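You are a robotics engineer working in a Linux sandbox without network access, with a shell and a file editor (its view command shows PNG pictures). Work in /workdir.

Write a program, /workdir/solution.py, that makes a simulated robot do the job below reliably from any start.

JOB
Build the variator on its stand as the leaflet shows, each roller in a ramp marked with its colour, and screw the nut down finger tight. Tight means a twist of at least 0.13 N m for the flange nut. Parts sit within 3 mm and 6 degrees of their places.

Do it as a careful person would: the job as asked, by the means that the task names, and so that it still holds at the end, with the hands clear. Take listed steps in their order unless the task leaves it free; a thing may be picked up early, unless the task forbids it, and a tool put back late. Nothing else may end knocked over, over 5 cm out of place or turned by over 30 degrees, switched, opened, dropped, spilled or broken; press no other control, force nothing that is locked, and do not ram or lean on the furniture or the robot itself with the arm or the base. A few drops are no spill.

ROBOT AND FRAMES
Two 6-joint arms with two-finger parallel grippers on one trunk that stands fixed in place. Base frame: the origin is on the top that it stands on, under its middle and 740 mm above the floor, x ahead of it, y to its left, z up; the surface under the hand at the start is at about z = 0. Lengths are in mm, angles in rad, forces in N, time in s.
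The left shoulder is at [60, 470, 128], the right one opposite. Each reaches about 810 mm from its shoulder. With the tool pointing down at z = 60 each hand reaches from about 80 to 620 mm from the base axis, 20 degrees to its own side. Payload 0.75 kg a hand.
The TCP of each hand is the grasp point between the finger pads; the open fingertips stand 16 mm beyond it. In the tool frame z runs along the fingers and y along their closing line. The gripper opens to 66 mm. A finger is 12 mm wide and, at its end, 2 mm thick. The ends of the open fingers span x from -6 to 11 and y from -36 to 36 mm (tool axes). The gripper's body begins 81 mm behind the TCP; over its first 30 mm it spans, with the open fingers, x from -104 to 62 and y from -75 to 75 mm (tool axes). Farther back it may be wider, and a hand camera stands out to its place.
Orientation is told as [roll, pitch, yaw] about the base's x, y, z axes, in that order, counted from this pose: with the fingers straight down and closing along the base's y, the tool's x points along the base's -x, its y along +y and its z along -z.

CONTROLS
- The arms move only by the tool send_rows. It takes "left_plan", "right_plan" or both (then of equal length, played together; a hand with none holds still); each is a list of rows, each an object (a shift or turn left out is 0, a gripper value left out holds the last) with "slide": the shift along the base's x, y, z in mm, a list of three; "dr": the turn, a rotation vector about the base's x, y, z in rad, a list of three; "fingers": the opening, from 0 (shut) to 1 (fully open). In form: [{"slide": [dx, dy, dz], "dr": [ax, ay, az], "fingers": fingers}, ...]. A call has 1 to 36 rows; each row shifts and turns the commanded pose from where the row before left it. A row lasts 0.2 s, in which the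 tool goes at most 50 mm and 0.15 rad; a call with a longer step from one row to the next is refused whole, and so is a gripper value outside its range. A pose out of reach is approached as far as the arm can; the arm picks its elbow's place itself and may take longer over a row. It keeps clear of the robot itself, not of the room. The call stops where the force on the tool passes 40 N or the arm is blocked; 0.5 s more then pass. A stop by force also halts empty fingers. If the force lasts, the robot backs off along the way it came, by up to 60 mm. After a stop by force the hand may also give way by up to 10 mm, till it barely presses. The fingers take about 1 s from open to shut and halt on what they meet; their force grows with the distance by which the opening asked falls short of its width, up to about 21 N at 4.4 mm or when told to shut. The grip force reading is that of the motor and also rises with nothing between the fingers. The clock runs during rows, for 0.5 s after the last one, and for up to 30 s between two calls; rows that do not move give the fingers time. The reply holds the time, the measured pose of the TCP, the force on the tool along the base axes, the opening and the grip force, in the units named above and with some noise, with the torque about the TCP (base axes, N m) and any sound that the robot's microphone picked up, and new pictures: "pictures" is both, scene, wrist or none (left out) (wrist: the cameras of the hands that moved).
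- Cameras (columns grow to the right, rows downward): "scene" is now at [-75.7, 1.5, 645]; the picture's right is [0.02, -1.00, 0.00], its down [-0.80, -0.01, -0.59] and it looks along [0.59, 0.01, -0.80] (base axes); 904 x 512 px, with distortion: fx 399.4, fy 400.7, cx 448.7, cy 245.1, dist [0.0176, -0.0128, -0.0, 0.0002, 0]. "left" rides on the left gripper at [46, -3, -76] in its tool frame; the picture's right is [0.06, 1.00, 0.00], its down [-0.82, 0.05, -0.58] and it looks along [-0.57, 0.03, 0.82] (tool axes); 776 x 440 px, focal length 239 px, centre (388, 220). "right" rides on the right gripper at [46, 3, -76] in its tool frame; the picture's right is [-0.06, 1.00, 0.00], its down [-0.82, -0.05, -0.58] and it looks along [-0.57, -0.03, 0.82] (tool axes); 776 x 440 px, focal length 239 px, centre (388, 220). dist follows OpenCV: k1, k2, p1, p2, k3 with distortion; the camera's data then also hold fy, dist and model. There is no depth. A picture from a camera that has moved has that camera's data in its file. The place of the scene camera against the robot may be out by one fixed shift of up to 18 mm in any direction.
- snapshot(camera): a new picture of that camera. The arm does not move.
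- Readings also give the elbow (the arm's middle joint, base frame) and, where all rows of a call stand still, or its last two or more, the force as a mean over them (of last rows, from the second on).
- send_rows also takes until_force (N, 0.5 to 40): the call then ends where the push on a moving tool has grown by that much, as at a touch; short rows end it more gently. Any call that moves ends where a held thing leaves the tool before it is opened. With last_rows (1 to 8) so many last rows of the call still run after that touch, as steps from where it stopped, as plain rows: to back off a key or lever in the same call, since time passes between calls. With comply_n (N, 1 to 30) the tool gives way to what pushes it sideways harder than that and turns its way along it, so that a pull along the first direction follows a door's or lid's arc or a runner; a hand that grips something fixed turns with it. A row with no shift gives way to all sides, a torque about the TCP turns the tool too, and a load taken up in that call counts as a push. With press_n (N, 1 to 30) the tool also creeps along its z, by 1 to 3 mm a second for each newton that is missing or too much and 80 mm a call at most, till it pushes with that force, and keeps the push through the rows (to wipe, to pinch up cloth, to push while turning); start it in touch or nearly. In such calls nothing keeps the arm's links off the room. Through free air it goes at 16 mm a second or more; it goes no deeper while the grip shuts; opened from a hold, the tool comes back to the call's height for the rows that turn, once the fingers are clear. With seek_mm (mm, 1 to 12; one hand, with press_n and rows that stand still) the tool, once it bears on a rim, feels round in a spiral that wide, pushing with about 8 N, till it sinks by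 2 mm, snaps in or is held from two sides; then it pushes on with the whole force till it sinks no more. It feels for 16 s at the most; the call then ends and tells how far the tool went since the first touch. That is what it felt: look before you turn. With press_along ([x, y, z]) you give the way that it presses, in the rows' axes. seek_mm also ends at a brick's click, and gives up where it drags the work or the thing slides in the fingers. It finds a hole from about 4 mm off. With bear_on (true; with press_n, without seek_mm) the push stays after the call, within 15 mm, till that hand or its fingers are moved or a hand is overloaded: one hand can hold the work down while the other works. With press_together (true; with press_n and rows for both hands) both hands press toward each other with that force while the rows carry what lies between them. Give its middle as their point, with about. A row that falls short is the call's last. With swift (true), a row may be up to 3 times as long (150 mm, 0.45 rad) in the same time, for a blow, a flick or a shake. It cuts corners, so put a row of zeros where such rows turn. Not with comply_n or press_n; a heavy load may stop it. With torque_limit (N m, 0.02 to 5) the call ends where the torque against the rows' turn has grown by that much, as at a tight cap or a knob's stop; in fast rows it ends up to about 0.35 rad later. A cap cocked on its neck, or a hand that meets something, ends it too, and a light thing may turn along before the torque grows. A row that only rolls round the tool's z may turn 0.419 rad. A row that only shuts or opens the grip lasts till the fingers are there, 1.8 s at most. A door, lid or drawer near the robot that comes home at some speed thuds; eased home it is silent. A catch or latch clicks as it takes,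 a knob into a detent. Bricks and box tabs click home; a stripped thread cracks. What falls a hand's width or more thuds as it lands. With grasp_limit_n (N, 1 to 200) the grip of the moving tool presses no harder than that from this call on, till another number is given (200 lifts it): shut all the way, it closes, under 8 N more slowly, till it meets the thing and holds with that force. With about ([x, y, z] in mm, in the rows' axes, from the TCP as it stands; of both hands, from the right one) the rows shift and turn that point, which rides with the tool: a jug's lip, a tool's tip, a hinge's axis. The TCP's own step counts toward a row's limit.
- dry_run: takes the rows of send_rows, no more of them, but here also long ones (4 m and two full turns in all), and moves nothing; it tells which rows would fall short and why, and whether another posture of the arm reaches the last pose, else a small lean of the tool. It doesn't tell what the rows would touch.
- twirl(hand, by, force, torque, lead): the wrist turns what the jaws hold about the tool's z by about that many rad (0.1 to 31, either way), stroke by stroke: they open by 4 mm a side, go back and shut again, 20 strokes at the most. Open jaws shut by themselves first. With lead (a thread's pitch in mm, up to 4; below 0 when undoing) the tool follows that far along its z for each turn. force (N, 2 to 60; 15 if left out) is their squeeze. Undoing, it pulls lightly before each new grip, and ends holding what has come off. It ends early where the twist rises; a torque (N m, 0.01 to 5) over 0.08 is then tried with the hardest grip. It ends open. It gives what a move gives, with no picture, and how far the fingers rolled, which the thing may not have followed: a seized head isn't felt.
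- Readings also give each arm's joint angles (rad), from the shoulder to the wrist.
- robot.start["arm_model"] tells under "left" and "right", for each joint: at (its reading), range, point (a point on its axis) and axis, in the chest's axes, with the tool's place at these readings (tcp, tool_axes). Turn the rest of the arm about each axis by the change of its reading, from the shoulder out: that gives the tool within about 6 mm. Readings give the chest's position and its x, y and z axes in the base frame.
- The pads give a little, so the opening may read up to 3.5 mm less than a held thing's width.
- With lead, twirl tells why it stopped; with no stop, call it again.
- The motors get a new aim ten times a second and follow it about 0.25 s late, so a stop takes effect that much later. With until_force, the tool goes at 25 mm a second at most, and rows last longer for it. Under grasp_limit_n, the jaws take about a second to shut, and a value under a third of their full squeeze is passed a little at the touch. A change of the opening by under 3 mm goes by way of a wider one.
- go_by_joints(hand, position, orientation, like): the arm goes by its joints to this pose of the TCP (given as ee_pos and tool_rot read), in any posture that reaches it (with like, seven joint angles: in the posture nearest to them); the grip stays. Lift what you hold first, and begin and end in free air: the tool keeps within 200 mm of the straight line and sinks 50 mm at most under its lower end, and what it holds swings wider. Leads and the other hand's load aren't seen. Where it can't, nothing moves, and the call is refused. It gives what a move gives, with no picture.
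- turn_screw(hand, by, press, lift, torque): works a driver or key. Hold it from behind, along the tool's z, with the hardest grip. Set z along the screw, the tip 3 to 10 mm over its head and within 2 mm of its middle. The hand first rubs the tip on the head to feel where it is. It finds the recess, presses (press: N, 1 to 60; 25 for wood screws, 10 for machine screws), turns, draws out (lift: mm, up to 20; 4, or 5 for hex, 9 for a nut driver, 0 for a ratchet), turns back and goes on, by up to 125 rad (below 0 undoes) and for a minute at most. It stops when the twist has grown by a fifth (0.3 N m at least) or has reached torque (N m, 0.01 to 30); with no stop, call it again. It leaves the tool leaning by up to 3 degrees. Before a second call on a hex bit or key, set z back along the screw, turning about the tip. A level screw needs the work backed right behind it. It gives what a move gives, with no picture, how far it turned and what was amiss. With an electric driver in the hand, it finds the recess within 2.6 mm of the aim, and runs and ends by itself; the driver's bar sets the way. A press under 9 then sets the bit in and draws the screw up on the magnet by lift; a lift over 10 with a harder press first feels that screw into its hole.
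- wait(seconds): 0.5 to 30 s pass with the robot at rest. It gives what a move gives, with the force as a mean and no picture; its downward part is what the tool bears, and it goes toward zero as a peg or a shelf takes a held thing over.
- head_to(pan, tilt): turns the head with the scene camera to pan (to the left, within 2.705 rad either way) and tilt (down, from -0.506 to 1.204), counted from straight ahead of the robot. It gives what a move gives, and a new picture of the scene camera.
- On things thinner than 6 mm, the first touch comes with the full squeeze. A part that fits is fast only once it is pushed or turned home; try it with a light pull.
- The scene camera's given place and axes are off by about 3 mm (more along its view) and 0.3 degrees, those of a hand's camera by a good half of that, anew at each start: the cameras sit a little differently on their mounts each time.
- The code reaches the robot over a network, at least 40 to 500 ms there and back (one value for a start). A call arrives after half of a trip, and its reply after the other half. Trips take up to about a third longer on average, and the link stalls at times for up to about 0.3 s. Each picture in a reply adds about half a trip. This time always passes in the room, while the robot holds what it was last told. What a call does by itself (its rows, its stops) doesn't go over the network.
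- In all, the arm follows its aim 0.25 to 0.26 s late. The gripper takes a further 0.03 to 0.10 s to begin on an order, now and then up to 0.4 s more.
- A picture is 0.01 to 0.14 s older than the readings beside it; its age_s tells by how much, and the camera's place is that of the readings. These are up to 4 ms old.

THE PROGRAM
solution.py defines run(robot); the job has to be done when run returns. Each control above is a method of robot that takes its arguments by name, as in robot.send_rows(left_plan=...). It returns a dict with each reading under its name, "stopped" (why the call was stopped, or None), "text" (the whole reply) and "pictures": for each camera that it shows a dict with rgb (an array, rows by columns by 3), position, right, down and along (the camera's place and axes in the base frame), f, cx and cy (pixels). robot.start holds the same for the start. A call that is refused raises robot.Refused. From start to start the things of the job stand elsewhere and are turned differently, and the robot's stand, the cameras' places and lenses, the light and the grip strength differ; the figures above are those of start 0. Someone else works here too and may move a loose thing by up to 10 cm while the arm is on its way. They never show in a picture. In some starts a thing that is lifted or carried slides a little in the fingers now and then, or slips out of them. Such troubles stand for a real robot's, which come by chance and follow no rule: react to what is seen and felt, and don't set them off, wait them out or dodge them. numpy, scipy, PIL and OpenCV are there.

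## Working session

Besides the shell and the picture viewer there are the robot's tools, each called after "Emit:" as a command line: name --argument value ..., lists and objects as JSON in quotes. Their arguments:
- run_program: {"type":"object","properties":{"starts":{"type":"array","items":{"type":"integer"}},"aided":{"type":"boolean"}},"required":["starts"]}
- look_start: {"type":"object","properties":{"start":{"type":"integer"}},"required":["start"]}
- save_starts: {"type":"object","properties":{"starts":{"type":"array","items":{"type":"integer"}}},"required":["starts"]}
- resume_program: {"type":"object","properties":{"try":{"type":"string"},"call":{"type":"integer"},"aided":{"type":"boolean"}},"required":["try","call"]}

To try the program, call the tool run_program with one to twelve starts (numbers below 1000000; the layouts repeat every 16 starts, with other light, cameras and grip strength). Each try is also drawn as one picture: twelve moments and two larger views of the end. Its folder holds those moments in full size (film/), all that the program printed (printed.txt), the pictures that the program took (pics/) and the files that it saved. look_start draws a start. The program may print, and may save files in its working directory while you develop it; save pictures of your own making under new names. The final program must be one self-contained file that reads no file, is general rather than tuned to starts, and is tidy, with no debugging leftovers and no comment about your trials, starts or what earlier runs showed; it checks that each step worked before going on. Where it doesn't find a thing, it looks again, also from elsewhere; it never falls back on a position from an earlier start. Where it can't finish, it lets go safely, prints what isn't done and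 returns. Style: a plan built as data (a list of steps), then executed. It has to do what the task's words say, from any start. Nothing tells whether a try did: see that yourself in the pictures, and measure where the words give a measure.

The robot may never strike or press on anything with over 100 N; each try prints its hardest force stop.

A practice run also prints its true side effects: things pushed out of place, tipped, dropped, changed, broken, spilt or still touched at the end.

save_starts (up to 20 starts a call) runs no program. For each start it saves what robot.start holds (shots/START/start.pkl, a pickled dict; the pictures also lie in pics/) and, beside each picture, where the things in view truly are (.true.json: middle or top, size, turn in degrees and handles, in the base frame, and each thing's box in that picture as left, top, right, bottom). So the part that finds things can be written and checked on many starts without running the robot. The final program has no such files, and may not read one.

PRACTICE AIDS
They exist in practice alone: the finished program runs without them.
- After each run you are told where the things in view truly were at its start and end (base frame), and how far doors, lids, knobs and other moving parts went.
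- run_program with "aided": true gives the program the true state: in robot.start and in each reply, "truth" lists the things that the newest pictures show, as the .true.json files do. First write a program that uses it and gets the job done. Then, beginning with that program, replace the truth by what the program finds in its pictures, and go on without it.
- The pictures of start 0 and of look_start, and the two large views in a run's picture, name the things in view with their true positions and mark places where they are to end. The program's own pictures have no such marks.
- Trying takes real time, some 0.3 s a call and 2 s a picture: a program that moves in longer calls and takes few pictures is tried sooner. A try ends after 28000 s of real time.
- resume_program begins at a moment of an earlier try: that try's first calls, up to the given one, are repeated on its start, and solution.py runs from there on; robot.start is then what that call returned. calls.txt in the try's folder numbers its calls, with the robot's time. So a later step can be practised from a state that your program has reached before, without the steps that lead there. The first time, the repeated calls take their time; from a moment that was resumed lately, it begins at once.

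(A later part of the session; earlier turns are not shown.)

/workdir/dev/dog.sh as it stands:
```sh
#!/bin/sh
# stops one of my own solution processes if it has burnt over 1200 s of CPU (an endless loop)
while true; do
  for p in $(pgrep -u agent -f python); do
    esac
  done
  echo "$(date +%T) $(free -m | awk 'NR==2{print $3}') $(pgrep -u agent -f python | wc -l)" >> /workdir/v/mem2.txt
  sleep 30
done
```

Emit:
run_program --starts '[20001,21010,22019,23020,24000,25007,26003,27006,28013,29004,30011,31018]'

```text
start 20001: the program ran to its end; ended at 659 s after 342 calls; force stops 0; side effects: none; picture: runs/034_start20001/film.png
truly, at the start (base frame, mm): steel sleeve middle [369.0, 253.0, 29.0], turned 144.0 degrees; variator pulley middle [310.0, 105.0, 24.0], turned 23.0 degrees; red roller middle [301.0, -195.0, 19.0], turned 0.0 degrees; green roller middle [246.0, -195.0, 19.0], turned 0.0 degrees; red roller middle [246.0, -257.0, 19.0], turned 0.0 degrees; green roller middle [301.0, -257.0, 19.0], turned 0.0 degrees; red roller middle [301.0, -319.0, 19.0], turned 0.0 degrees; green roller middle [246.0, -319.0, 19.0], turned 0.0 degrees; ramp plate middle [427.0, -363.0, 21.0], turned -37.0 degrees; flange nut middle [447.0, -106.0, 16.0], turned -48.0 degrees; brown shorts middle [365.0, 567.0, 38.0], its own corners (two of the hem, then the upper outer ends) [[376.0, 612.0, 5.0], [246.0, 603.0, 5.0], [247.0, 498.0, 10.0], [395.0, 473.0, 6.0]], the middle of its top edge [290.0, 546.0, 5.0], 18% lying open; small yellow tub middle [345.0, 560.0, 43.0], turned -90.0 degrees; variator stand middle [295.0, -60.0, 49.0], turned -90.0 degrees; variator parts board middle [340.0, -60.0, 7.0], turned -90.0 degrees
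truly, at the end (base frame, mm): steel sleeve middle [293.0, -62.0, 45.0], turned 75.0 degrees; variator pulley middle [293.0, -62.0, 49.0], turned 29.0 degrees; red roller middle [318.0, -49.0, 50.0], turned 29.0 degrees; green roller middle [294.0, -34.0, 50.0], turned 89.0 degrees; ramp plate middle [294.0, -62.0, 65.0], turned 28.0 degrees; flange nut middle [294.0, -62.0, 82.0], turned -171.0 degrees; brown shorts middle [365.0, 567.0, 38.0], its own corners (two of the hem, then the upper outer ends) [[376.0, 612.0, 5.0], [246.0, 603.0, 5.0], [247.0, 498.0, 10.0], [395.0, 473.0, 6.0]], the middle of its top edge [290.0, 546.0, 5.0], 18% lying open; small yellow tub middle [345.0, 560.0, 43.0], turned -90.0 degrees; red t-shirt middle [344.0, -784.0, 53.0], its own corners (two of the hem, then the upper outer ends) [[334.0, -719.0, 6.0], [308.0, -731.0, 5.0], [345.0, -698.0, 5.0], [237.0, -763.0, 58.0]], the middle of its top edge [307.0, -817.0, 107.0], 11% lying open; large white tub middle [235.0, -790.0, 43.0], turned -90.0 degrees; green t-shirt middle [106.0, -783.0, 53.0], its own corners (two of the hem, then the upper outer ends) [[171.0, -774.0, 6.0], [160.0, -748.0, 5.0], [192.0, -785.0, 5.0], [127.0, -676.0, 58.0]], the middle of its top edge [73.0, -746.0, 107.0], 11% lying open; variator stand middle [294.0, -62.0, 49.0], turned -90.0 degrees
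set the ramp plate on, its slides over the ribs: the ramp plate slipped out of the right hand
The variator is built; the nut took 0.31 N m.

start 21010: the program ran to its end; ended at 639 s after 346 calls; force stops 0; side effects: none; picture: runs/034_start21010/film.png
truly, at the start (base frame, mm): steel sleeve middle [382.0, -94.0, 29.0], turned 41.0 degrees; variator pulley middle [401.0, 145.0, 24.0], turned -172.0 degrees; red roller middle [301.0, -195.0, 19.0], turned 0.0 degrees; green roller middle [246.0, -195.0, 19.0], turned 0.0 degrees; red roller middle [246.0, -257.0, 19.0], turned 0.0 degrees; green roller middle [301.0, -257.0, 19.0], turned 0.0 degrees; red roller middle [301.0, -319.0, 19.0], turned 0.0 degrees; green roller middle [246.0, -319.0, 19.0], turned 0.0 degrees; ramp plate middle [403.0, -306.0, 21.0], turned -54.0 degrees; flange nut middle [138.0, -128.0, 6.0], turned 4.0 degrees; brown shorts middle [365.0, 567.0, 38.0], its own corners (two of the hem, then the upper outer ends) [[376.0, 612.0, 5.0], [246.0, 603.0, 5.0], [247.0, 498.0, 10.0], [395.0, 473.0, 6.0]], the middle of its top edge [290.0, 546.0, 5.0], 18% lying open; small yellow tub middle [345.0, 560.0, 43.0], turned -90.0 degrees; variator stand middle [295.0, -60.0, 49.0], turned -90.0 degrees; variator parts board middle [340.0, -60.0, 7.0], turned -90.0 degrees
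truly, at the end (base frame, mm): steel sleeve middle [295.0, -61.0, 45.0], turned 50.0 degrees; variator pulley middle [294.0, -61.0, 49.0], turned 151.0 degrees; red roller middle [270.0, -48.0, 50.0], turned -29.0 degrees; green roller middle [319.0, -75.0, 50.0], turned -29.0 degrees; ramp plate middle [295.0, -61.0, 65.0], turned -89.0 degrees; flange nut middle [295.0, -60.0, 82.0], turned -47.0 degrees; brown shorts middle [365.0, 567.0, 38.0], its own corners (two of the hem, then the upper outer ends) [[376.0, 612.0, 5.0], [246.0, 603.0, 5.0], [247.0, 498.0, 10.0], [395.0, 473.0, 6.0]], the middle of its top edge [290.0, 546.0, 5.0], 18% lying open; small yellow tub middle [345.0, 560.0, 43.0], turned -90.0 degrees; red t-shirt middle [344.0, -784.0, 53.0], its own corners (two of the hem, then the upper outer ends) [[334.0, -719.0, 6.0], [308.0, -731.0, 5.0], [345.0, -698.0, 5.0], [237.0, -763.0, 58.0]], the middle of its top edge [307.0, -817.0, 107.0], 11% lying open; large white tub middle [235.0, -790.0, 43.0], turned -90.0 degrees; variator stand middle [295.0, -60.0, 49.0], turned -90.0 degrees; variator parts board middle [340.0, -60.0, 7.0], turned -90.0 degrees
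The variator is built; the nut took 0.29 N m.

start 22019: the program ran to its end; ended at 641 s after 350 calls; force stops 0; side effects: none; picture: runs/034_start22019/film.png
truly, at the start (base frame, mm): steel sleeve middle [174.0, -201.0, 19.0], turned 174.0 degrees; variator pulley middle [366.0, 219.0, 24.0], turned -40.0 degrees; red roller middle [301.0, -195.0, 19.0], turned 0.0 degrees; green roller middle [246.0, -195.0, 19.0], turned 0.0 degrees; red roller middle [246.0, -257.0, 19.0], turned 0.0 degrees; green roller middle [301.0, -257.0, 19.0], turned 0.0 degrees; red roller middle [301.0, -319.0, 19.0], turned 0.0 degrees; green roller middle [246.0, -319.0, 19.0], turned 0.0 degrees; ramp plate middle [431.0, -59.0, 21.0], turned 101.0 degrees; flange nut middle [477.0, -161.0, 12.0], turned -85.0 degrees; variator stand middle [295.0, -60.0, 49.0], turned -90.0 degrees; variator parts board middle [340.0, -60.0, 7.0], turned -90.0 degrees; variator leaflet middle [617.0, -101.0, 133.0], turned -87.0 degrees
truly, at the end (base frame, mm): steel sleeve middle [294.0, -61.0, 45.0], turned 162.0 degrees; variator pulley middle [294.0, -60.0, 49.0], turned -92.0 degrees; green roller middle [295.0, -32.0, 50.0], turned 88.0 degrees; ramp plate middle [294.0, -61.0, 65.0], turned 148.0 degrees; flange nut middle [294.0, -61.0, 82.0], turned 11.0 degrees; brown shorts middle [365.0, 567.0, 38.0], its own corners (two of the hem, then the upper outer ends) [[376.0, 612.0, 5.0], [246.0, 603.0, 5.0], [247.0, 498.0, 10.0], [395.0, 473.0, 6.0]], the middle of its top edge [290.0, 546.0, 5.0], 18% lying open; small yellow tub middle [345.0, 560.0, 43.0], turned -90.0 degrees; red t-shirt middle [344.0, -784.0, 53.0], its own corners (two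 of the hem, then the upper outer ends) [[334.0, -719.0, 6.0], [308.0, -731.0, 5.0], [345.0, -698.0, 5.0], [237.0, -763.0, 58.0]], the middle of its top edge [307.0, -817.0, 107.0], 11% lying open; large white tub middle [235.0, -790.0, 43.0], turned -90.0 degrees; green t-shirt middle [106.0, -783.0, 53.0], its own corners (two of the hem, then the upper outer ends) [[171.0, -774.0, 6.0], [160.0, -748.0, 5.0], [192.0, -785.0, 5.0], [127.0, -676.0, 58.0]], the middle of its top edge [73.0, -746.0, 107.0], 11% lying open; variator stand middle [294.0, -61.0, 49.0], turned -90.0 degrees
The variator is built; the nut took 0.30 N m.

start 23020: the program ran to its end; ended at 771 s after 362 calls; force stops 0; side effects: none; picture: runs/034_start23020/film.png
truly, at the start (base frame, mm): steel sleeve middle [434.0, 17.0, 29.0], turned -40.0 degrees; variator pulley middle [256.0, 134.0, 24.0], turned 91.0 degrees; red roller middle [301.0, -195.0, 19.0], turned 0.0 degrees; green roller middle [246.0, -195.0, 19.0], turned 0.0 degrees; red roller middle [246.0, -257.0, 19.0], turned 0.0 degrees; green roller middle [301.0, -257.0, 19.0], turned 0.0 degrees; red roller middle [301.0, -319.0, 19.0], turned 0.0 degrees; green roller middle [246.0, -319.0, 19.0], turned 0.0 degrees; ramp plate middle [426.0, -126.0, 21.0], turned 73.0 degrees; flange nut middle [158.0, -211.0, 6.0], turned -16.0 degrees; brown shorts middle [365.0, 567.0, 38.0], its own corners (two of the hem, then the upper outer ends) [[376.0, 612.0, 5.0], [246.0, 603.0, 5.0], [247.0, 498.0, 10.0], [395.0, 473.0, 6.0]], the middle of its top edge [290.0, 546.0, 5.0], 18% lying open; small yellow tub middle [345.0, 560.0, 43.0], turned -90.0 degrees; variator stand middle [295.0, -60.0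, 49.0], turned -90.0 degrees; variator parts board middle [340.0, -60.0, 7.0], turned -90.0 degrees
truly, at the end (base frame, mm): steel sleeve middle [296.0, -60.0, 45.0], turned -94.0 degrees; variator pulley middle [297.0, -59.0, 49.0], turned 31.0 degrees; green roller middle [273.0, -74.0, 50.0], turned 31.0 degrees; green roller middle [296.0, -31.0, 50.0], turned 91.0 degrees; ramp plate middle [296.0, -59.0, 65.0], turned 31.0 degrees; flange nut middle [296.0, -60.0, 82.0], turned -47.0 degrees; brown shorts middle [365.0, 567.0, 38.0], its own corners (two of the hem, then the upper outer ends) [[376.0, 612.0, 5.0], [246.0, 603.0, 5.0], [247.0, 498.0, 10.0], [395.0, 473.0, 6.0]], the middle of its top edge [290.0, 546.0, 5.0], 18% lying open; small yellow tub middle [345.0, 560.0, 43.0], turned -90.0 degrees; red t-shirt middle [344.0, -784.0, 53.0], its own corners (two of the hem, then the upper outer ends) [[334.0, -719.0, 6.0], [308.0, -731.0, 5.0], [345.0, -698.0, 5.0], [237.0, -763.0, 58.0]], the middle of its top edge [307.0, -817.0, 107.0], 11% lying open; large white tub middle [235.0, -790.0, 43.0], turned -90.0 degrees; green t-shirt middle [106.0, -783.0, 53.0], its own corners (two of the hem, then the upper outer ends) [[171.0, -774.0, 6.0], [160.0, -748.0, 5.0], [192.0, -785.0, 5.0], [127.0, -676.0, 58.0]], the middle of its top edge [73.0, -746.0, 107.0], 11% lying open; variator stand middle [296.0, -60.0, 49.0], turned -90.0 degrees
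The variator is built; the nut took 0.28 N m.

start 24000: the program ran to its end; ended at 693 s after 385 calls; force stops 0; side effects: none; picture: runs/034_start24000/film.png
truly, at the start (base frame, mm): steel sleeve middle [178.0, 3.0, 12.0], turned 92.0 degrees; variator pulley middle [315.0, 184.0, 24.0], turned 58.0 degrees; red roller middle [301.0, -195.0, 19.0], turned 0.0 degrees; green roller middle [246.0, -195.0, 19.0], turned 0.0 degrees; red roller middle [246.0, -257.0, 19.0], turned 0.0 degrees; green roller middle [301.0, -257.0, 19.0], turned 0.0 degrees; red roller middle [301.0, -319.0, 19.0], turned 0.0 degrees; green roller middle [246.0, -319.0, 19.0], turned 0.0 degrees; ramp plate middle [437.0, -162.0, 21.0], turned -18.0 degrees; flange nut middle [197.0, -181.0, 6.0], turned -90.0 degrees; brown shorts middle [365.0, 567.0, 38.0], its own corners (two of the hem, then the upper outer ends) [[376.0, 612.0, 5.0], [246.0, 603.0, 5.0], [247.0, 498.0, 10.0], [395.0, 473.0, 6.0]], the middle of its top edge [290.0, 546.0, 5.0], 18% lying open; small yellow tub middle [345.0, 560.0, 43.0], turned -90.0 degrees; variator stand middle [295.0, -60.0, 49.0], turned -90.0 degrees; variator parts board middle [340.0, -60.0, 7.0], turned -90.0 degrees
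truly, at the end (base frame, mm): variator pulley middle [295.0, -60.0, 49.0], turned 34.0 degrees; green roller middle [272.0, -76.0, 50.0], turned 34.0 degrees; ramp plate middle [294.0, -60.0, 65.0], turned 34.0 degrees; flange nut middle [295.0, -60.0, 82.0], turned -58.0 degrees; brown shorts middle [365.0, 567.0, 38.0], its own corners (two of the hem, then the upper outer ends) [[376.0, 612.0, 5.0], [246.0, 603.0, 5.0], [247.0, 498.0, 10.0], [395.0, 473.0, 6.0]], the middle of its top edge [290.0, 546.0, 5.0], 18% lying open; small yellow tub middle [345.0, 560.0, 43.0], turned -90.0 degrees; red t-shirt middle [344.0, -784.0, 53.0], its own corners (two of the hem, then the upper outer ends) [[334.0, -719.0, 6.0], [308.0, -731.0, 5.0], [345.0, -698.0, 5.0], [237.0, -763.0, 58.0]], the middle of its top edge [307.0, -817.0, 107.0], 11% lying open; large white tub middle [235.0, -790.0, 43.0], turned -90.0 degrees; green t-shirt middle [106.0, -783.0, 53.0], its own corners (two of the hem, then the upper outer ends) [[171.0, -774.0, 6.0], [160.0, -748.0, 5.0], [192.0, -785.0, 5.0], [127.0, -676.0, 58.0]], the middle of its top edge [73.0, -746.0, 107.0], 11% lying open
slide the pulley onto the sleeve: the pulley slipped out of the right hand
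The variator is built; the nut took 0.29 N m.

start 25007: the program ran to its end; ended at 694 s after 351 calls; force stops 0; side effects: none; picture: runs/034_start25007/film.png
truly, at the start (base frame, mm): steel sleeve middle [172.0, -182.0, 19.0], turned 27.0 degrees; variator pulley middle [290.0, 123.0, 24.0], turned 160.0 degrees; red roller middle [301.0, -245.0, 19.0], turned 0.0 degrees; green roller middle [246.0, -245.0, 19.0], turned 0.0 degrees; red roller middle [246.0, -307.0, 19.0], turned 0.0 degrees; green roller middle [301.0, -307.0, 19.0], turned 0.0 degrees; red roller middle [301.0, -369.0, 19.0], turned 0.0 degrees; green roller middle [246.0, -369.0, 19.0], turned 0.0 degrees; ramp plate middle [415.0, -40.0, 21.0], turned 92.0 degrees; flange nut middle [233.0, -16.0, 16.0], turned -71.0 degrees; brown shorts middle [365.0, 517.0, 38.0], its own corners (two of the hem, then the upper outer ends) [[376.0, 562.0, 5.0], [246.0, 553.0, 5.0], [247.0, 448.0, 10.0], [395.0, 423.0, 6.0]], the middle of its top edge [290.0, 496.0, 5.0], 18% lying open; small yellow tub middle [345.0, 510.0, 43.0], turned -90.0 degrees; variator stand middle [295.0, -110.0, 49.0], turned -90.0 degrees; variator parts board middle [340.0, -110.0, 7.0], turned -90.0 degrees; variator leaflet middle [616.0, -124.0, 133.0], turned -94.0 degrees
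truly, at the end (base frame, mm): steel sleeve middle [293.0, -113.0, 45.0], turned 12.0 degrees; variator pulley middle [292.0, -113.0, 49.0], turned 151.0 degrees; red roller middle [268.0, -100.0, 50.0], turned 151.0 degrees; green roller middle [291.0, -85.0, 50.0], turned 91.0 degrees; ramp plate middle [293.0, -113.0, 65.0], turned 151.0 degrees; flange nut middle [293.0, -113.0, 82.0], turned -135.0 degrees; brown shorts middle [365.0, 517.0, 38.0], its own corners (two of the hem, then the upper outer ends) [[376.0, 562.0, 5.0], [246.0, 553.0, 5.0], [247.0, 448.0, 10.0], [395.0, 423.0, 6.0]], the middle of its top edge [290.0, 496.0, 5.0], 18% lying open; small yellow tub middle [345.0, 510.0, 43.0], turned -90.0 degrees; variator stand middle [293.0, -113.0, 49.0], turned -90.0 degrees; variator parts board middle [340.0, -110.0, 7.0], turned -90.0 degrees; red t-shirt middle [344.0, -834.0, 53.0], its own corners (two of the hem, then the upper outer ends) [[334.0, -769.0, 6.0], [308.0, -781.0, 5.0], [345.0, -748.0, 5.0], [237.0, -813.0, 58.0]], the middle of its top edge [307.0, -867.0, 107.0], 11% lying open; large white tub middle [235.0, -840.0, 43.0], turned -90.0 degrees
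The variator is built; the nut took 0.38 N m.

start 26003: the program ran to its end; ended at 635 s after 334 calls; force stops 0; side effects: none; picture: runs/034_start26003/film.png
truly, at the start (base frame, mm): steel sleeve middle [174.0, -201.0, 19.0], turned 174.0 degrees; variator pulley middle [366.0, 219.0, 24.0], turned -40.0 degrees; red roller middle [301.0, -195.0, 19.0], turned 0.0 degrees; green roller middle [246.0, -195.0, 19.0], turned 0.0 degrees; red roller middle [246.0, -257.0, 19.0], turned 0.0 degrees; green roller middle [301.0, -257.0, 19.0], turned 0.0 degrees; red roller middle [301.0, -319.0, 19.0], turned 0.0 degrees; green roller middle [246.0, -319.0, 19.0], turned 0.0 degrees; ramp plate middle [431.0, -59.0, 21.0], turned 101.0 degrees; flange nut middle [477.0, -162.0, 12.0], turned -85.0 degrees; brown shorts middle [366.0, 566.0, 38.0], its own corners (two of the hem, then the upper outer ends) [[376.0, 612.0, 5.0], [246.0, 603.0, 5.0], [248.0, 498.0, 10.0], [396.0, 473.0, 6.0]], the middle of its top edge [290.0, 546.0, 5.0], 18% lying open; small yellow tub middle [345.0, 560.0, 43.0], turned -90.0 degrees; variator leaflet middle [617.0, -101.0, 133.0], turned -87.0 degrees; variator stand middle [295.0, -60.0, 49.0], turned -90.0 degrees; variator parts board middle [340.0, -60.0, 7.0], turned -90.0 degrees; red t-shirt middle [343.0, -784.0, 53.0], its own corners (two of the hem, then the upper outer ends) [[334.0, -719.0, 6.0], [308.0, -731.0, 5.0], [345.0, -698.0, 5.0], [237.0, -763.0, 58.0]], the middle of its top edge [306.0, -817.0, 107.0], 11% lying open
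truly, at the end (base frame, mm): variator pulley middle [294.0, -62.0, 49.0], turned 33.0 degrees; green roller middle [319.0, -75.0, 50.0], turned -27.0 degrees; ramp plate middle [294.0, -62.0, 65.0], turned 152.0 degrees; flange nut middle [294.0, -62.0, 82.0], turned 14.0 degrees; brown shorts middle [366.0, 566.0, 38.0], its own corners (two of the hem, then the upper outer ends) [[376.0, 612.0, 5.0], [246.0, 603.0, 5.0], [248.0, 498.0, 10.0], [396.0, 473.0, 6.0]], the middle of its top edge [290.0, 546.0, 5.0], 18% lying open; small yellow tub middle [345.0, 560.0, 43.0], turned -90.0 degrees; red t-shirt middle [343.0, -784.0, 53.0], its own corners (two of the hem, then the upper outer ends) [[334.0, -719.0, 6.0], [308.0, -731.0, 5.0], [345.0, -698.0, 5.0], [237.0, -763.0, 58.0]], the middle of its top edge [306.0, -817.0, 107.0], 11% lying open; large white tub middle [235.0, -790.0, 43.0], turned -90.0 degrees; green t-shirt middle [105.0, -783.0, 53.0], its own corners (two of the hem, then the upper outer ends) [[171.0, -774.0, 6.0], [159.0, -748.0, 5.0], [192.0, -785.0, 5.0], [127.0, -677.0, 58.0]], the middle of its top edge [73.0, -746.0, 107.0], 11% lying open; variator stand middle [294.0, -62.0, 49.0], turned -90.0 degrees; variator parts board middle [340.0, -61.0, 7.0], turned -90.0 degrees
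The variator is built; the nut took 0.27 N m.

start 27006: the program ran to its end; ended at 832 s after 429 calls; force stops 0; side effects: none; picture: runs/034_start27006/film.png
truly, at the start (base frame, mm): steel sleeve middle [437.0, 166.0, 29.0], turned 142.0 degrees; variator pulley middle [426.0, -151.0, 24.0], turned 179.0 degrees; red roller middle [301.0, -195.0, 19.0], turned 0.0 degrees; green roller middle [246.0, -195.0, 19.0], turned 0.0 degrees; red roller middle [246.0, -257.0, 19.0], turned 0.0 degrees; green roller middle [301.0, -257.0, 19.0], turned 0.0 degrees; red roller middle [301.0, -319.0, 19.0], turned 0.0 degrees; green roller middle [246.0, -319.0, 19.0], turned 0.0 degrees; ramp plate middle [158.0, -37.0, 11.0], turned 154.0 degrees; flange nut middle [433.0, 19.0, 16.0], turned -43.0 degrees; variator stand middle [295.0, -60.0, 49.0], turned -90.0 degrees; variator parts board middle [340.0, -60.0, 7.0], turned -90.0 degrees; variator leaflet middle [616.0, -61.0, 133.0], turned -91.0 degrees; red t-shirt middle [343.0, -784.0, 53.0], its own corners (two of the hem, then the upper outer ends) [[334.0, -719.0, 6.0], [308.0, -731.0, 5.0], [345.0, -698.0, 5.0], [237.0, -763.0, 58.0]], the middle of its top edge [306.0, -817.0, 107.0], 11% lying open
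truly, at the end (base frame, mm): variator pulley middle [292.0, -64.0, 49.0], turned 149.0 degrees; ramp plate middle [292.0, -64.0, 65.0], turned 149.0 degrees; flange nut middle [292.0, -64.0, 82.0], turned -133.0 degrees; brown shorts middle [366.0, 566.0, 38.0], its own corners (two of the hem, then the upper outer ends) [[376.0, 612.0, 5.0], [246.0, 603.0, 5.0], [248.0, 498.0, 10.0], [396.0, 473.0, 6.0]], the middle of its top edge [290.0, 546.0, 5.0], 18% lying open; small yellow tub middle [345.0, 560.0, 43.0], turned -90.0 degrees; red t-shirt middle [343.0, -784.0, 53.0], its own corners (two of the hem, then the upper outer ends) [[334.0, -719.0, 6.0], [308.0, -731.0, 5.0], [345.0, -698.0, 5.0], [237.0, -763.0, 58.0]], the middle of its top edge [306.0, -817.0, 107.0], 11% lying open; large white tub middle [235.0, -790.0, 43.0], turned -90.0 degrees; green t-shirt middle [105.0, -783.0, 53.0], its own corners (two of the hem, then the upper outer ends) [[171.0, -774.0, 6.0], [159.0, -748.0, 5.0], [192.0, -785.0, 5.0], [127.0, -677.0, 58.0]], the middle of its top edge [73.0, -746.0, 107.0], 11% lying open; variator stand middle [292.0, -64.0, 49.0], turned -90.0 degrees; variator parts board middle [339.0, -62.0, 7.0], turned -90.0 degrees
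The variator is built; the nut took 0.19 N m.

start 28013: the program ran to its end; ended at 659 s after 323 calls; force stops 0; side effects: none; picture: runs/034_start28013/film.png
truly, at the start (base frame, mm): steel sleeve middle [404.0, 240.0, 29.0], turned 15.0 degrees; variator pulley middle [166.0, 54.0, 15.0], turned 173.0 degrees; red roller middle [301.0, -195.0, 19.0], turned 0.0 degrees; green roller middle [246.0, -195.0, 19.0], turned 0.0 degrees; red roller middle [246.0, -257.0, 19.0], turned 0.0 degrees; green roller middle [301.0, -257.0, 19.0], turned 0.0 degrees; red roller middle [301.0, -319.0, 19.0], turned 0.0 degrees; green roller middle [246.0, -319.0, 19.0], turned 0.0 degrees; ramp plate middle [262.0, -416.0, 18.0], turned 60.0 degrees; flange nut middle [442.0, -174.0, 16.0], turned -125.0 degrees; brown shorts middle [365.0, 567.0, 38.0], its own corners (two of the hem, then the upper outer ends) [[376.0, 612.0, 5.0], [246.0, 603.0, 5.0], [247.0, 498.0, 10.0], [395.0, 473.0, 6.0]], the middle of its top edge [290.0, 546.0, 5.0], 18% lying open; small yellow tub middle [345.0, 560.0, 43.0], turned -90.0 degrees; red t-shirt middle [344.0, -784.0, 53.0], its own corners (two of the hem, then the upper outer ends) [[334.0, -719.0, 6.0], [308.0, -731.0, 5.0], [345.0, -698.0, 5.0], [237.0, -763.0, 58.0]], the middle of its top edge [307.0, -817.0, 107.0], 11% lying open
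truly, at the end (base frame, mm): steel sleeve middle [294.0, -64.0, 45.0], turned -62.0 degrees; variator pulley middle [293.0, -64.0, 49.0], turned 150.0 degrees; green roller middle [293.0, -36.0, 50.0], turned 90.0 degrees; ramp plate middle [293.0, -63.0, 65.0], turned 30.0 degrees; flange nut middle [294.0, -63.0, 82.0], turned -173.0 degrees; brown shorts middle [365.0, 567.0, 38.0], its own corners (two of the hem, then the upper outer ends) [[376.0, 612.0, 5.0], [246.0, 603.0, 5.0], [247.0, 498.0, 10.0], [395.0, 473.0, 6.0]], the middle of its top edge [290.0, 546.0, 5.0], 18% lying open; small yellow tub middle [345.0, 560.0, 43.0], turned -90.0 degrees; red t-shirt middle [344.0, -784.0, 53.0], its own corners (two of the hem, then the upper outer ends) [[334.0, -719.0, 6.0], [308.0, -731.0, 5.0], [345.0, -698.0, 5.0], [237.0, -763.0, 58.0]], the middle of its top edge [307.0, -817.0, 107.0], 11% lying open; large white tub middle [235.0, -790.0, 43.0], turned -90.0 degrees; green t-shirt middle [106.0, -783.0, 53.0], its own corners (two of the hem, then the upper outer ends) [[171.0, -774.0, 6.0], [160.0, -748.0, 5.0], [192.0, -785.0, 5.0], [127.0, -676.0, 58.0]], the middle of its top edge [73.0, -746.0, 107.0], 11% lying open
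The variator is built; the nut took 0.25 N m.

start 29004: the program ran to its end; ended at 766 s after 371 calls; force stops 0; side effects: none; picture: runs/034_start29004/film.png
truly, at the start (base frame, mm): steel sleeve middle [434.0, 17.0, 29.0], turned -40.0 degrees; variator pulley middle [256.0, 134.0, 24.0], turned 91.0 degrees; red roller middle [301.0, -195.0, 19.0], turned 0.0 degrees; green roller middle [246.0, -195.0, 19.0], turned 0.0 degrees; red roller middle [246.0, -257.0, 19.0], turned 0.0 degrees; green roller middle [301.0, -257.0, 19.0], turned 0.0 degrees; red roller middle [301.0, -319.0, 19.0], turned 0.0 degrees; green roller middle [246.0, -319.0, 19.0], turned 0.0 degrees; ramp plate middle [426.0, -126.0, 21.0], turned 73.0 degrees; flange nut middle [158.0, -211.0, 6.0], turned -16.0 degrees; variator stand middle [295.0, -60.0, 49.0], turned -90.0 degrees; variator parts board middle [340.0, -60.0, 7.0], turned -90.0 degrees; variator leaflet middle [615.0, -32.0, 133.0], turned -88.0 degrees; red t-shirt middle [343.0, -784.0, 53.0], its own corners (two of the hem, then the upper outer ends) [[334.0, -719.0, 6.0], [308.0, -731.0, 5.0], [345.0, -698.0, 5.0], [237.0, -763.0, 58.0]], the middle of its top edge [306.0, -817.0, 107.0], 11% lying open
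truly, at the end (base frame, mm): variator pulley middle [295.0, -62.0, 49.0], turned 31.0 degrees; green roller middle [294.0, -34.0, 50.0], turned 91.0 degrees; red roller middle [271.0, -48.0, 50.0], turned 151.0 degrees; red roller middle [296.0, -90.0, 50.0], turned 91.0 degrees; green roller middle [271.0, -76.0, 50.0], turned 31.0 degrees; ramp plate middle [295.0, -61.0, 65.0], turned 30.0 degrees; flange nut middle [295.0, -61.0, 82.0], turned -48.0 degrees; brown shorts middle [366.0, 566.0, 38.0], its own corners (two of the hem, then the upper outer ends) [[376.0, 612.0, 5.0], [246.0, 603.0, 5.0], [248.0, 498.0, 10.0], [396.0, 473.0, 6.0]], the middle of its top edge [290.0, 546.0, 5.0], 18% lying open; small yellow tub middle [345.0, 560.0, 43.0], turned -90.0 degrees; red t-shirt middle [343.0, -784.0, 53.0], its own corners (two of the hem, then the upper outer ends) [[334.0, -719.0, 6.0], [308.0, -731.0, 5.0], [345.0, -698.0, 5.0], [237.0, -763.0, 58.0]], the middle of its top edge [306.0, -817.0, 107.0], 11% lying open; large white tub middle [235.0, -790.0, 43.0], turned -90.0 degrees; green t-shirt middle [105.0, -783.0, 53.0], its own corners (two of the hem, then the upper outer ends) [[171.0, -774.0, 6.0], [159.0, -748.0, 5.0], [192.0, -785.0, 5.0], [127.0, -677.0, 58.0]], the middle of its top edge [73.0, -746.0, 107.0], 11% lying open
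The variator is built; the nut took 0.34 N m.

start 30011: the program ran to its end; ended at 683 s after 359 calls; force stops 0; side effects: none; picture: runs/034_start30011/film.png
truly, at the start (base frame, mm): steel sleeve middle [357.0, 229.0, 29.0], turned 64.0 degrees; variator pulley middle [153.0, -27.0, 14.0], turned -101.0 degrees; red roller middle [301.0, -195.0, 19.0], turned 0.0 degrees; green roller middle [246.0, -195.0, 19.0], turned 0.0 degrees; red roller middle [246.0, -257.0, 19.0], turned 0.0 degrees; green roller middle [301.0, -257.0, 19.0], turned 0.0 degrees; red roller middle [301.0, -319.0, 19.0], turned 0.0 degrees; green roller middle [246.0, -319.0, 19.0], turned 0.0 degrees; ramp plate middle [416.0, -151.0, 21.0], turned -178.0 degrees; flange nut middle [405.0, -4.0, 16.0], turned -127.0 degrees; variator stand middle [295.0, -60.0, 49.0], turned -90.0 degrees; variator parts board middle [340.0, -60.0, 7.0], turned -90.0 degrees; variator leaflet middle [587.0, -60.0, 133.0], turned -89.0 degrees
truly, at the end (base frame, mm): steel sleeve middle [293.0, -62.0, 45.0], turned -62.0 degrees; variator pulley middle [293.0, -62.0, 49.0], turned -88.0 degrees; red roller middle [294.0, -90.0, 50.0], turned 92.0 degrees; ramp plate middle [293.0, -63.0, 65.0], turned 152.0 degrees; flange nut middle [294.0, -62.0, 82.0], turned -168.0 degrees; brown shorts middle [366.0, 566.0, 38.0], its own corners (two of the hem, then the upper outer ends) [[376.0, 612.0, 5.0], [246.0, 603.0, 5.0], [248.0, 498.0, 10.0], [396.0, 473.0, 6.0]], the middle of its top edge [290.0, 546.0, 5.0], 18% lying open; small yellow tub middle [345.0, 560.0, 43.0], turned -90.0 degrees; red t-shirt middle [343.0, -784.0, 53.0], its own corners (two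 of the hem, then the upper outer ends) [[334.0, -719.0, 6.0], [308.0, -731.0, 5.0], [345.0, -698.0, 5.0], [237.0, -763.0, 58.0]], the middle of its top edge [306.0, -817.0, 107.0], 11% lying open; large white tub middle [235.0, -790.0, 43.0], turned -90.0 degrees; green t-shirt middle [105.0, -783.0, 53.0], its own corners (two of the hem, then the upper outer ends) [[171.0, -774.0, 6.0], [159.0, -748.0, 5.0], [192.0, -785.0, 5.0], [127.0, -677.0, 58.0]], the middle of its top edge [73.0, -746.0, 107.0], 11% lying open; variator stand middle [294.0, -62.0, 49.0], turned -90.0 degrees
The variator is built; the nut took 0.27 N m.

start 31018: the program ran to its end; ended at 627 s after 361 calls; force stops 0; side effects: none; picture: runs/034_start31018/film.png
truly, at the start (base frame, mm): steel sleeve middle [437.0, 133.0, 29.0], turned -86.0 degrees; variator pulley middle [318.0, 121.0, 24.0], turned -135.0 degrees; red roller middle [301.0, -195.0, 19.0], turned 0.0 degrees; green roller middle [246.0, -195.0, 19.0], turned 0.0 degrees; red roller middle [246.0, -257.0, 19.0], turned 0.0 degrees; green roller middle [301.0, -257.0, 19.0], turned 0.0 degrees; red roller middle [301.0, -319.0, 19.0], turned 0.0 degrees; green roller middle [246.0, -319.0, 19.0], turned 0.0 degrees; ramp plate middle [423.0, -71.0, 21.0], turned -168.0 degrees; flange nut middle [175.0, -108.0, 6.0], turned 10.0 degrees; variator stand middle [295.0, -60.0, 49.0], turned -90.0 degrees; variator parts board middle [340.0, -60.0, 7.0], turned -90.0 degrees; variator leaflet middle [627.0, 2.0, 133.0], turned -89.0 degrees
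truly, at the end (base frame, mm): variator pulley middle [295.0, -59.0, 49.0], turned 151.0 degrees; green roller middle [271.0, -73.0, 50.0], turned 31.0 degrees; red roller middle [319.0, -44.0, 50.0], turned 31.0 degrees; red roller middle [295.0, -87.0, 50.0], turned -89.0 degrees; green roller middle [295.0, -31.0, 50.0], turned 91.0 degrees; ramp plate middle [295.0, -59.0, 65.0], turned 150.0 degrees; flange nut middle [295.0, -59.0, 82.0], turned -46.0 degrees; brown shorts middle [365.0, 567.0, 38.0], its own corners (two of the hem, then the upper outer ends) [[376.0, 612.0, 5.0], [246.0, 603.0, 5.0], [247.0, 498.0, 10.0], [395.0, 473.0, 6.0]], the middle of its top edge [290.0, 546.0, 5.0], 18% lying open; small yellow tub middle [345.0, 560.0, 43.0], turned -90.0 degrees; red t-shirt middle [344.0, -784.0, 53.0], its own corners (two of the hem, then the upper outer ends) [[334.0, -719.0, 6.0], [308.0, -731.0, 5.0], [345.0, -698.0, 5.0], [237.0, -763.0, 58.0]], the middle of its top edge [307.0, -817.0, 107.0], 11% lying open; large white tub middle [235.0, -790.0, 43.0], turned -90.0 degrees; green t-shirt middle [106.0, -783.0, 53.0], its own corners (two of the hem, then the upper outer ends) [[171.0, -774.0, 6.0], [160.0, -748.0, 5.0], [192.0, -785.0, 5.0], [127.0, -676.0, 58.0]], the middle of its top edge [73.0, -746.0, 107.0], 11% lying open
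The variator is built; the nut took 0.30 N m.
```

```bash
cd /workdir; cmp solution.py v/final_033.py && echo same; python dev/proof.py 034; tail -75 runs/034_start27006/calls.txt | awk '{printf "%s:%s:%s ", $1,$2,substr($4,1,4)}'; echo; cat runs/034_start27006/printed.txt
```

```text
same
355:657.1:send 356:660.7:send 357:662.2:send 358:663.6:send 359:664.9:send 360:666.1:send 361:667.0:send 362:670.8:send 363:674.5:send 364:677.3:send 365:678.3:send 366:679.5:send 367:683.0:send 368:684.6:send 369:685.9:send 370:687.0:send 371:690.7:send 372:694.5:send 373:697.2:send 374:698.2:send 375:699.3:send 376:702.9:send 377:704.6:send 378:706.0:send 379:707.2:send 380:708.1:send 381:712.0:send 382:715.7:send 383:718.3:send 384:719.2:send 385:720.4:send 386:723.9:send 387:725.6:send 388:727.0:send 389:728.3:send 390:729.3:send 391:736.0:send 392:742.6:send 393:746.9:send 394:747.9:send 395:749.0:send 396:752.6:send 397:754.1:send 398:755.5:send 399:756.9:send 400:758.2:send 401:759.2:send 402:765.7:send 403:772.2:send 404:776.6:send 405:777.5:send 406:778.7:send 407:782.3:send 408:784.0:send 409:785.4:send 410:786.7:send 411:788.1:send 412:789.4:send 413:790.4:send 414:798.5:send 415:805.1:send 416:809.9:send 417:811.0:send 418:812.2:send 419:813.3:send 420:814.5:send 421:815.6:send 422:816.8:send 423:818.0:send 424:819.1:send 425:820.1:send 426:821.2:send 427:823.0:send 428:828.3:send 429:832.1:send 
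The variator is built; the nut took 0.19 N m.
```

View /workdir/v/a.png

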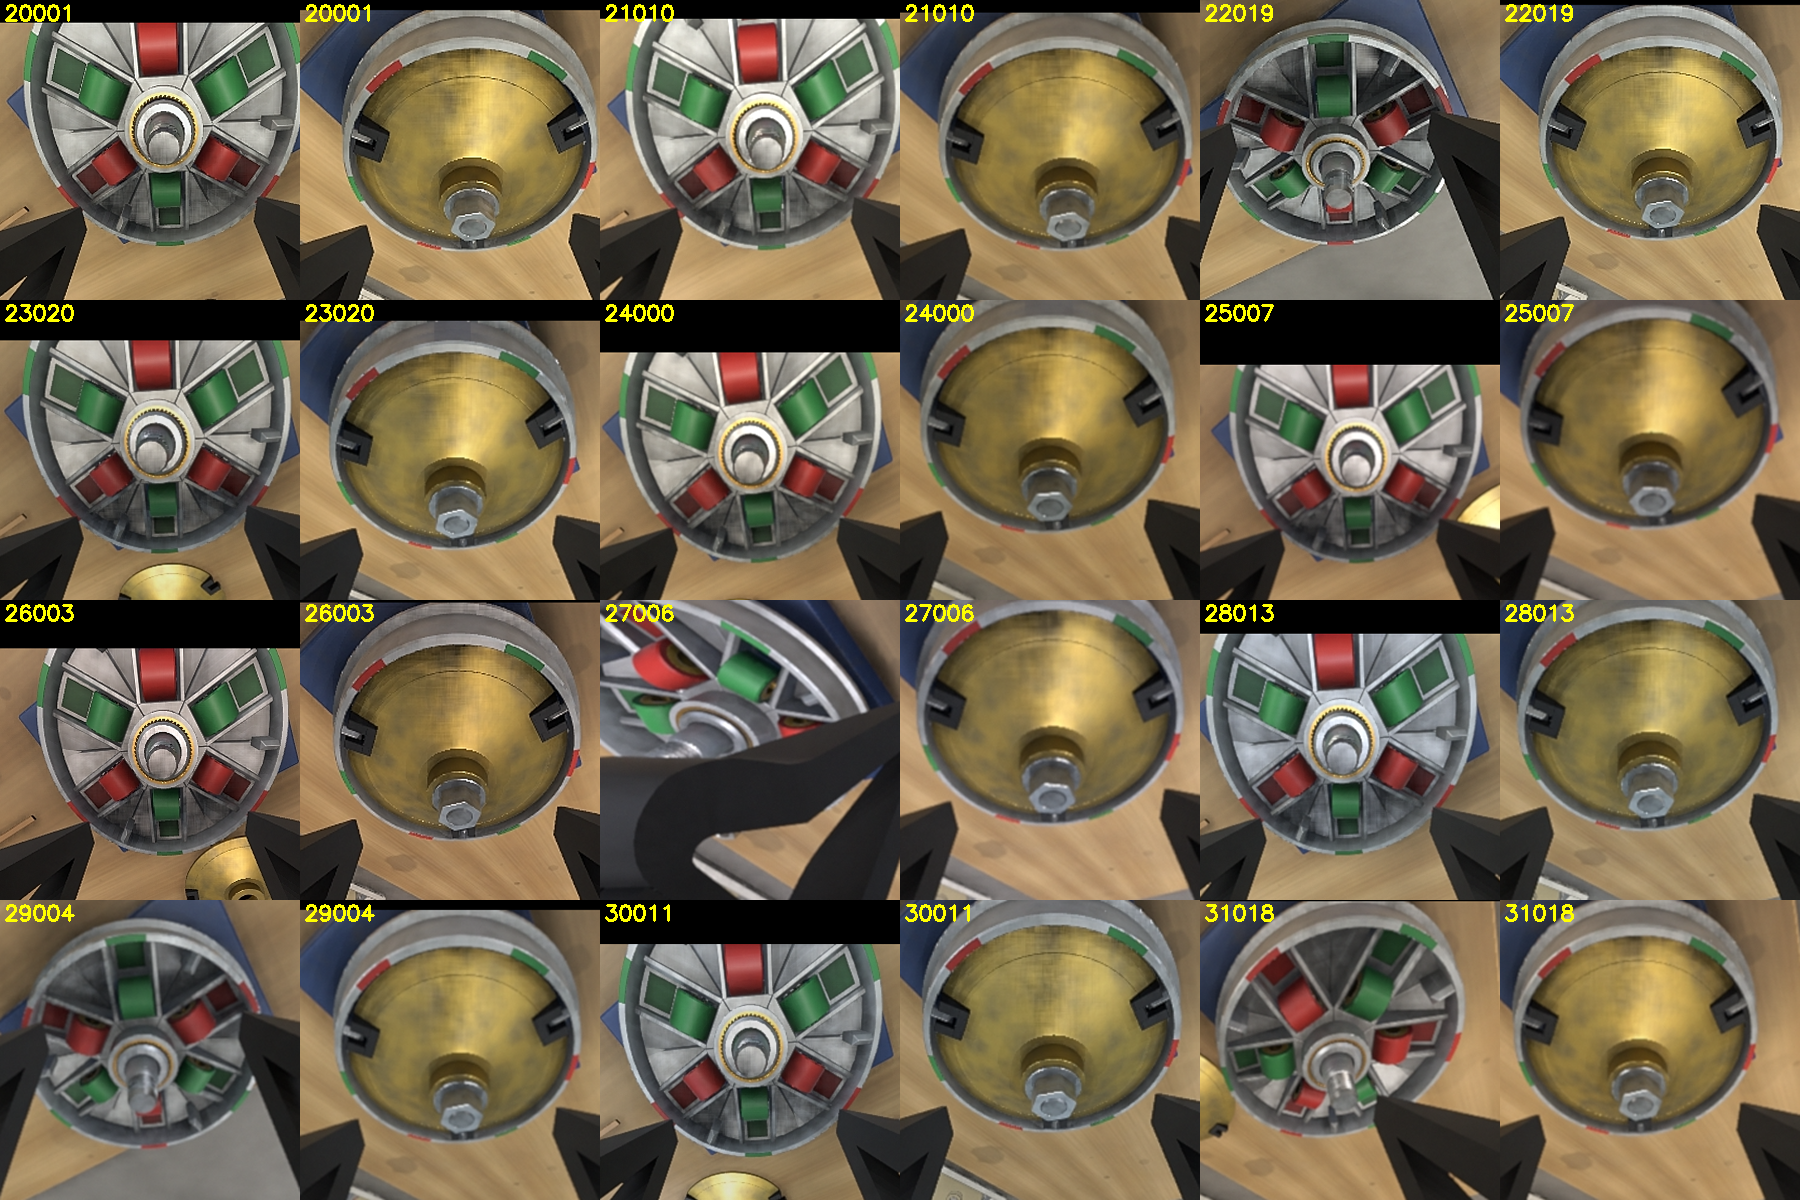

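```bash
cd /workdir && cat > solution.py <<'E'
import numpy as np
from scipy.spatial.transform import Rotation
def run(robot):
    r=robot.start
    def axis(r): return Rotation.from_euler('xyz',r['right_tool_rot']).as_matrix()@np.array([0,0,-1.])
    def show(tag,r): print(tag,'q %.3f tw %.3f w %.1f grip %.1f'%(r['right_joint angles'][-1],np.dot(r['right_wrist_torque'],axis(r)),r['right_width'],r['right_grasp_force']),r.get('stopped') or '')
    a=axis(r); show('start',r)
    show('rest',robot.wait(seconds=2))
    for i in range(22):
        show('back',robot.send_rows(right_plan=[{'dr':(-a*0.0125).tolist()}]*2))
    for i in range(3):
        show('free back',robot.send_rows(right_plan=[{'dr':(-a*0.03).tolist()}]*4))
    for i in range(3):
        show('free on',robot.send_rows(right_plan=[{'dr':(a*0.02).tolist()}]*4))
E
```

```text
(no output)
```

Emit:
resume_program --try "034_start27006" --call 424

```text
start 27006: the program ran to its end; ended at 857 s after 29 calls; force stops 0; side effects: none; picture: runs/035_start27006/film.png
truly, at the start (base frame, mm): steel sleeve middle [437.0, 166.0, 29.0], turned 142.0 degrees; variator pulley middle [426.0, -151.0, 24.0], turned 179.0 degrees; red roller middle [301.0, -195.0, 19.0], turned 0.0 degrees; green roller middle [246.0, -195.0, 19.0], turned 0.0 degrees; red roller middle [246.0, -257.0, 19.0], turned 0.0 degrees; green roller middle [301.0, -257.0, 19.0], turned 0.0 degrees; red roller middle [301.0, -319.0, 19.0], turned 0.0 degrees; green roller middle [246.0, -319.0, 19.0], turned 0.0 degrees; ramp plate middle [158.0, -37.0, 11.0], turned 154.0 degrees; flange nut middle [433.0, 19.0, 16.0], turned -43.0 degrees; variator stand middle [295.0, -60.0, 49.0], turned -90.0 degrees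; variator parts board middle [340.0, -60.0, 7.0], turned -90.0 degrees; variator leaflet middle [616.0, -61.0, 133.0], turned -91.0 degrees; red t-shirt middle [343.0, -784.0, 53.0], its own corners (two of the hem, then the upper outer ends) [[334.0, -719.0, 6.0], [308.0, -731.0, 5.0], [345.0, -698.0, 5.0], [237.0, -763.0, 58.0]], the middle of its top edge [306.0, -817.0, 107.0], 11% lying open
truly, at the end (base frame, mm): variator pulley middle [293.0, -64.0, 49.0], turned 151.0 degrees; red roller middle [294.0, -92.0, 50.0], turned 91.0 degrees; green roller middle [269.0, -78.0, 50.0], turned 31.0 degrees; red roller middle [317.0, -49.0, 50.0], turned 31.0 degrees; green roller middle [318.0, -77.0, 50.0], turned -29.0 degrees; red roller middle [269.0, -50.0, 50.0], turned 151.0 degrees; green roller middle [292.0, -36.0, 50.0], turned 91.0 degrees; ramp plate middle [293.0, -64.0, 65.0], turned 152.0 degrees; flange nut middle [294.0, -64.0, 82.0], turned -119.0 degrees; variator stand middle [294.0, -64.0, 49.0], turned -90.0 degrees; variator parts board middle [340.0, -61.0, 7.0], turned -90.0 degrees; brown shorts middle [366.0, 566.0, 38.0], its own corners (two of the hem, then the upper outer ends) [[376.0, 612.0, 5.0], [246.0, 603.0, 5.0], [248.0, 498.0, 10.0], [396.0, 473.0, 6.0]], the middle of its top edge [290.0, 546.0, 5.0], 18% lying open; small yellow tub middle [345.0, 560.0, 43.0], turned -90.0 degrees; variator leaflet middle [616.0, -61.0, 133.0], turned -91.0 degrees
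start q 2.571 tw -0.181 w 16.3 grip 33.0 
rest q 2.580 tw -0.082 w 16.1 grip 33.4 
back q 2.578 tw 0.213 w 16.1 grip 32.8 
back q 2.566 tw 0.417 w 16.1 grip 32.8 
back q 2.541 tw 0.383 w 16.1 grip 33.0 
back q 2.510 tw 0.373 w 16.1 grip 33.2 
back q 2.485 tw 0.394 w 16.1 grip 33.0 
back q 2.433 tw 0.011 w 15.1 grip 33.2 
back q 2.416 tw 0.062 w 15.0 grip 33.3 
back q 2.391 tw 0.050 w 14.6 grip 33.1 
back q 2.360 tw 0.036 w 14.2 grip 33.1 
back q 2.346 tw 0.104 w 14.1 grip 32.8 
back q 2.320 tw 0.067 w 13.6 grip 32.6 
back q 2.295 tw 0.074 w 13.3 grip 32.4 
back q 2.269 tw 0.110 w 13.5 grip 33.0 
back q 2.244 tw 0.083 w 12.6 grip 32.7 
back q 2.217 tw 0.059 w 12.6 grip 33.0 
back q 2.196 tw 0.131 w 12.2 grip 33.0 
back q 2.173 tw 0.139 w 12.3 grip 33.1 
back q 2.145 tw 0.056 w 11.8 grip 33.4 
back q 2.122 tw 0.100 w 11.6 grip 33.0 
back q 2.096 tw 0.103 w 11.8 grip 32.9 
back q 2.073 tw 0.130 w 11.7 grip 32.9 
back q 2.047 tw 0.152 w 11.4 grip 33.4 
free back q 1.932 tw 0.245 w 10.9 grip 33.5 
free back q 1.819 tw 0.319 w 10.9 grip 32.9 
free back q 1.745 tw -0.041 w 0.0 grip 25.3 stopped in row 4 (right hand): the held thing left the tool; the commanded pose is now the measured one
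free on q 1.820 tw -0.017 w 0.0 grip 25.6 
free on q 1.902 tw -0.036 w 0.0 grip 25.7 
free on q 1.981 tw -0.079 w 0.0 grip 25.4
```

```bash
cd /workdir && cp v/final_033.py solution.py && cat runs/035*/printed.txt | head -40
```

```text
start q 2.571 tw -0.181 w 16.3 grip 33.0 
rest q 2.580 tw -0.082 w 16.1 grip 33.4 
back q 2.578 tw 0.213 w 16.1 grip 32.8 
back q 2.566 tw 0.417 w 16.1 grip 32.8 
back q 2.541 tw 0.383 w 16.1 grip 33.0 
back q 2.510 tw 0.373 w 16.1 grip 33.2 
back q 2.485 tw 0.394 w 16.1 grip 33.0 
back q 2.433 tw 0.011 w 15.1 grip 33.2 
back q 2.416 tw 0.062 w 15.0 grip 33.3 
back q 2.391 tw 0.050 w 14.6 grip 33.1 
back q 2.360 tw 0.036 w 14.2 grip 33.1 
back q 2.346 tw 0.104 w 14.1 grip 32.8 
back q 2.320 tw 0.067 w 13.6 grip 32.6 
back q 2.295 tw 0.074 w 13.3 grip 32.4 
back q 2.269 tw 0.110 w 13.5 grip 33.0 
back q 2.244 tw 0.083 w 12.6 grip 32.7 
back q 2.217 tw 0.059 w 12.6 grip 33.0 
back q 2.196 tw 0.131 w 12.2 grip 33.0 
back q 2.173 tw 0.139 w 12.3 grip 33.1 
back q 2.145 tw 0.056 w 11.8 grip 33.4 
back q 2.122 tw 0.100 w 11.6 grip 33.0 
back q 2.096 tw 0.103 w 11.8 grip 32.9 
back q 2.073 tw 0.130 w 11.7 grip 32.9 
back q 2.047 tw 0.152 w 11.4 grip 33.4 
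free back q 1.932 tw 0.245 w 10.9 grip 33.5 
free back q 1.819 tw 0.319 w 10.9 grip 32.9 
free back q 1.745 tw -0.041 w 0.0 grip 25.3 stopped in row 4 (right hand): the held thing left the tool; the commanded pose is now the measured one
free on q 1.820 tw -0.017 w 0.0 grip 25.6 
free on q 1.902 tw -0.036 w 0.0 grip 25.7 
free on q 1.981 tw -0.079 w 0.0 grip 25.4 
```

```bash
cd /workdir && cat src/*.py | cmp - solution.py && cmp solution.py runs/034_start27006/solution.py && cmp solution.py runs/033_start1013/solution.py && echo "solution.py is the file that was tried" && python -B -c "import solution" && tail -12 solution.py; pgrep -af dog.sh | grep -v pgrep; cat runs/03[34]_*/printed.txt | grep -v "is built" | sort | uniq -c; cat runs/03[34]_*/printed.txt | grep -o "took [0-9.]*" | sort | sed -n '1p;$p'; cat runs/03[34]_*/printed.txt | grep -c "is built"
```

```text
solution.py is the file that was tried
            print(f"checking '{step.title}': {trouble}")
    return False


def run(robot):
    builder = Builder(robot)
    for number, step in enumerate(PLAN):
        if not carry_out(builder, step):
            carry_out(builder, PLAN[-1])
            print("Not done: " + "; ".join(step.title for step in PLAN[number:-1] or [step]))
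            return
    print(f"The variator is built; the nut took {builder.twist:.2f} N m.")
      1 set the ramp plate on, its slides over the ribs: the ramp plate is no longer where it was seen
      2 set the ramp plate on, its slides over the ribs: the ramp plate slipped out of the right hand
      1 slide the pulley onto the sleeve: the pulley is no longer where it was seen
      1 slide the pulley onto the sleeve: the pulley slipped out of the right hand
took 0.19
took 0.38
24
```

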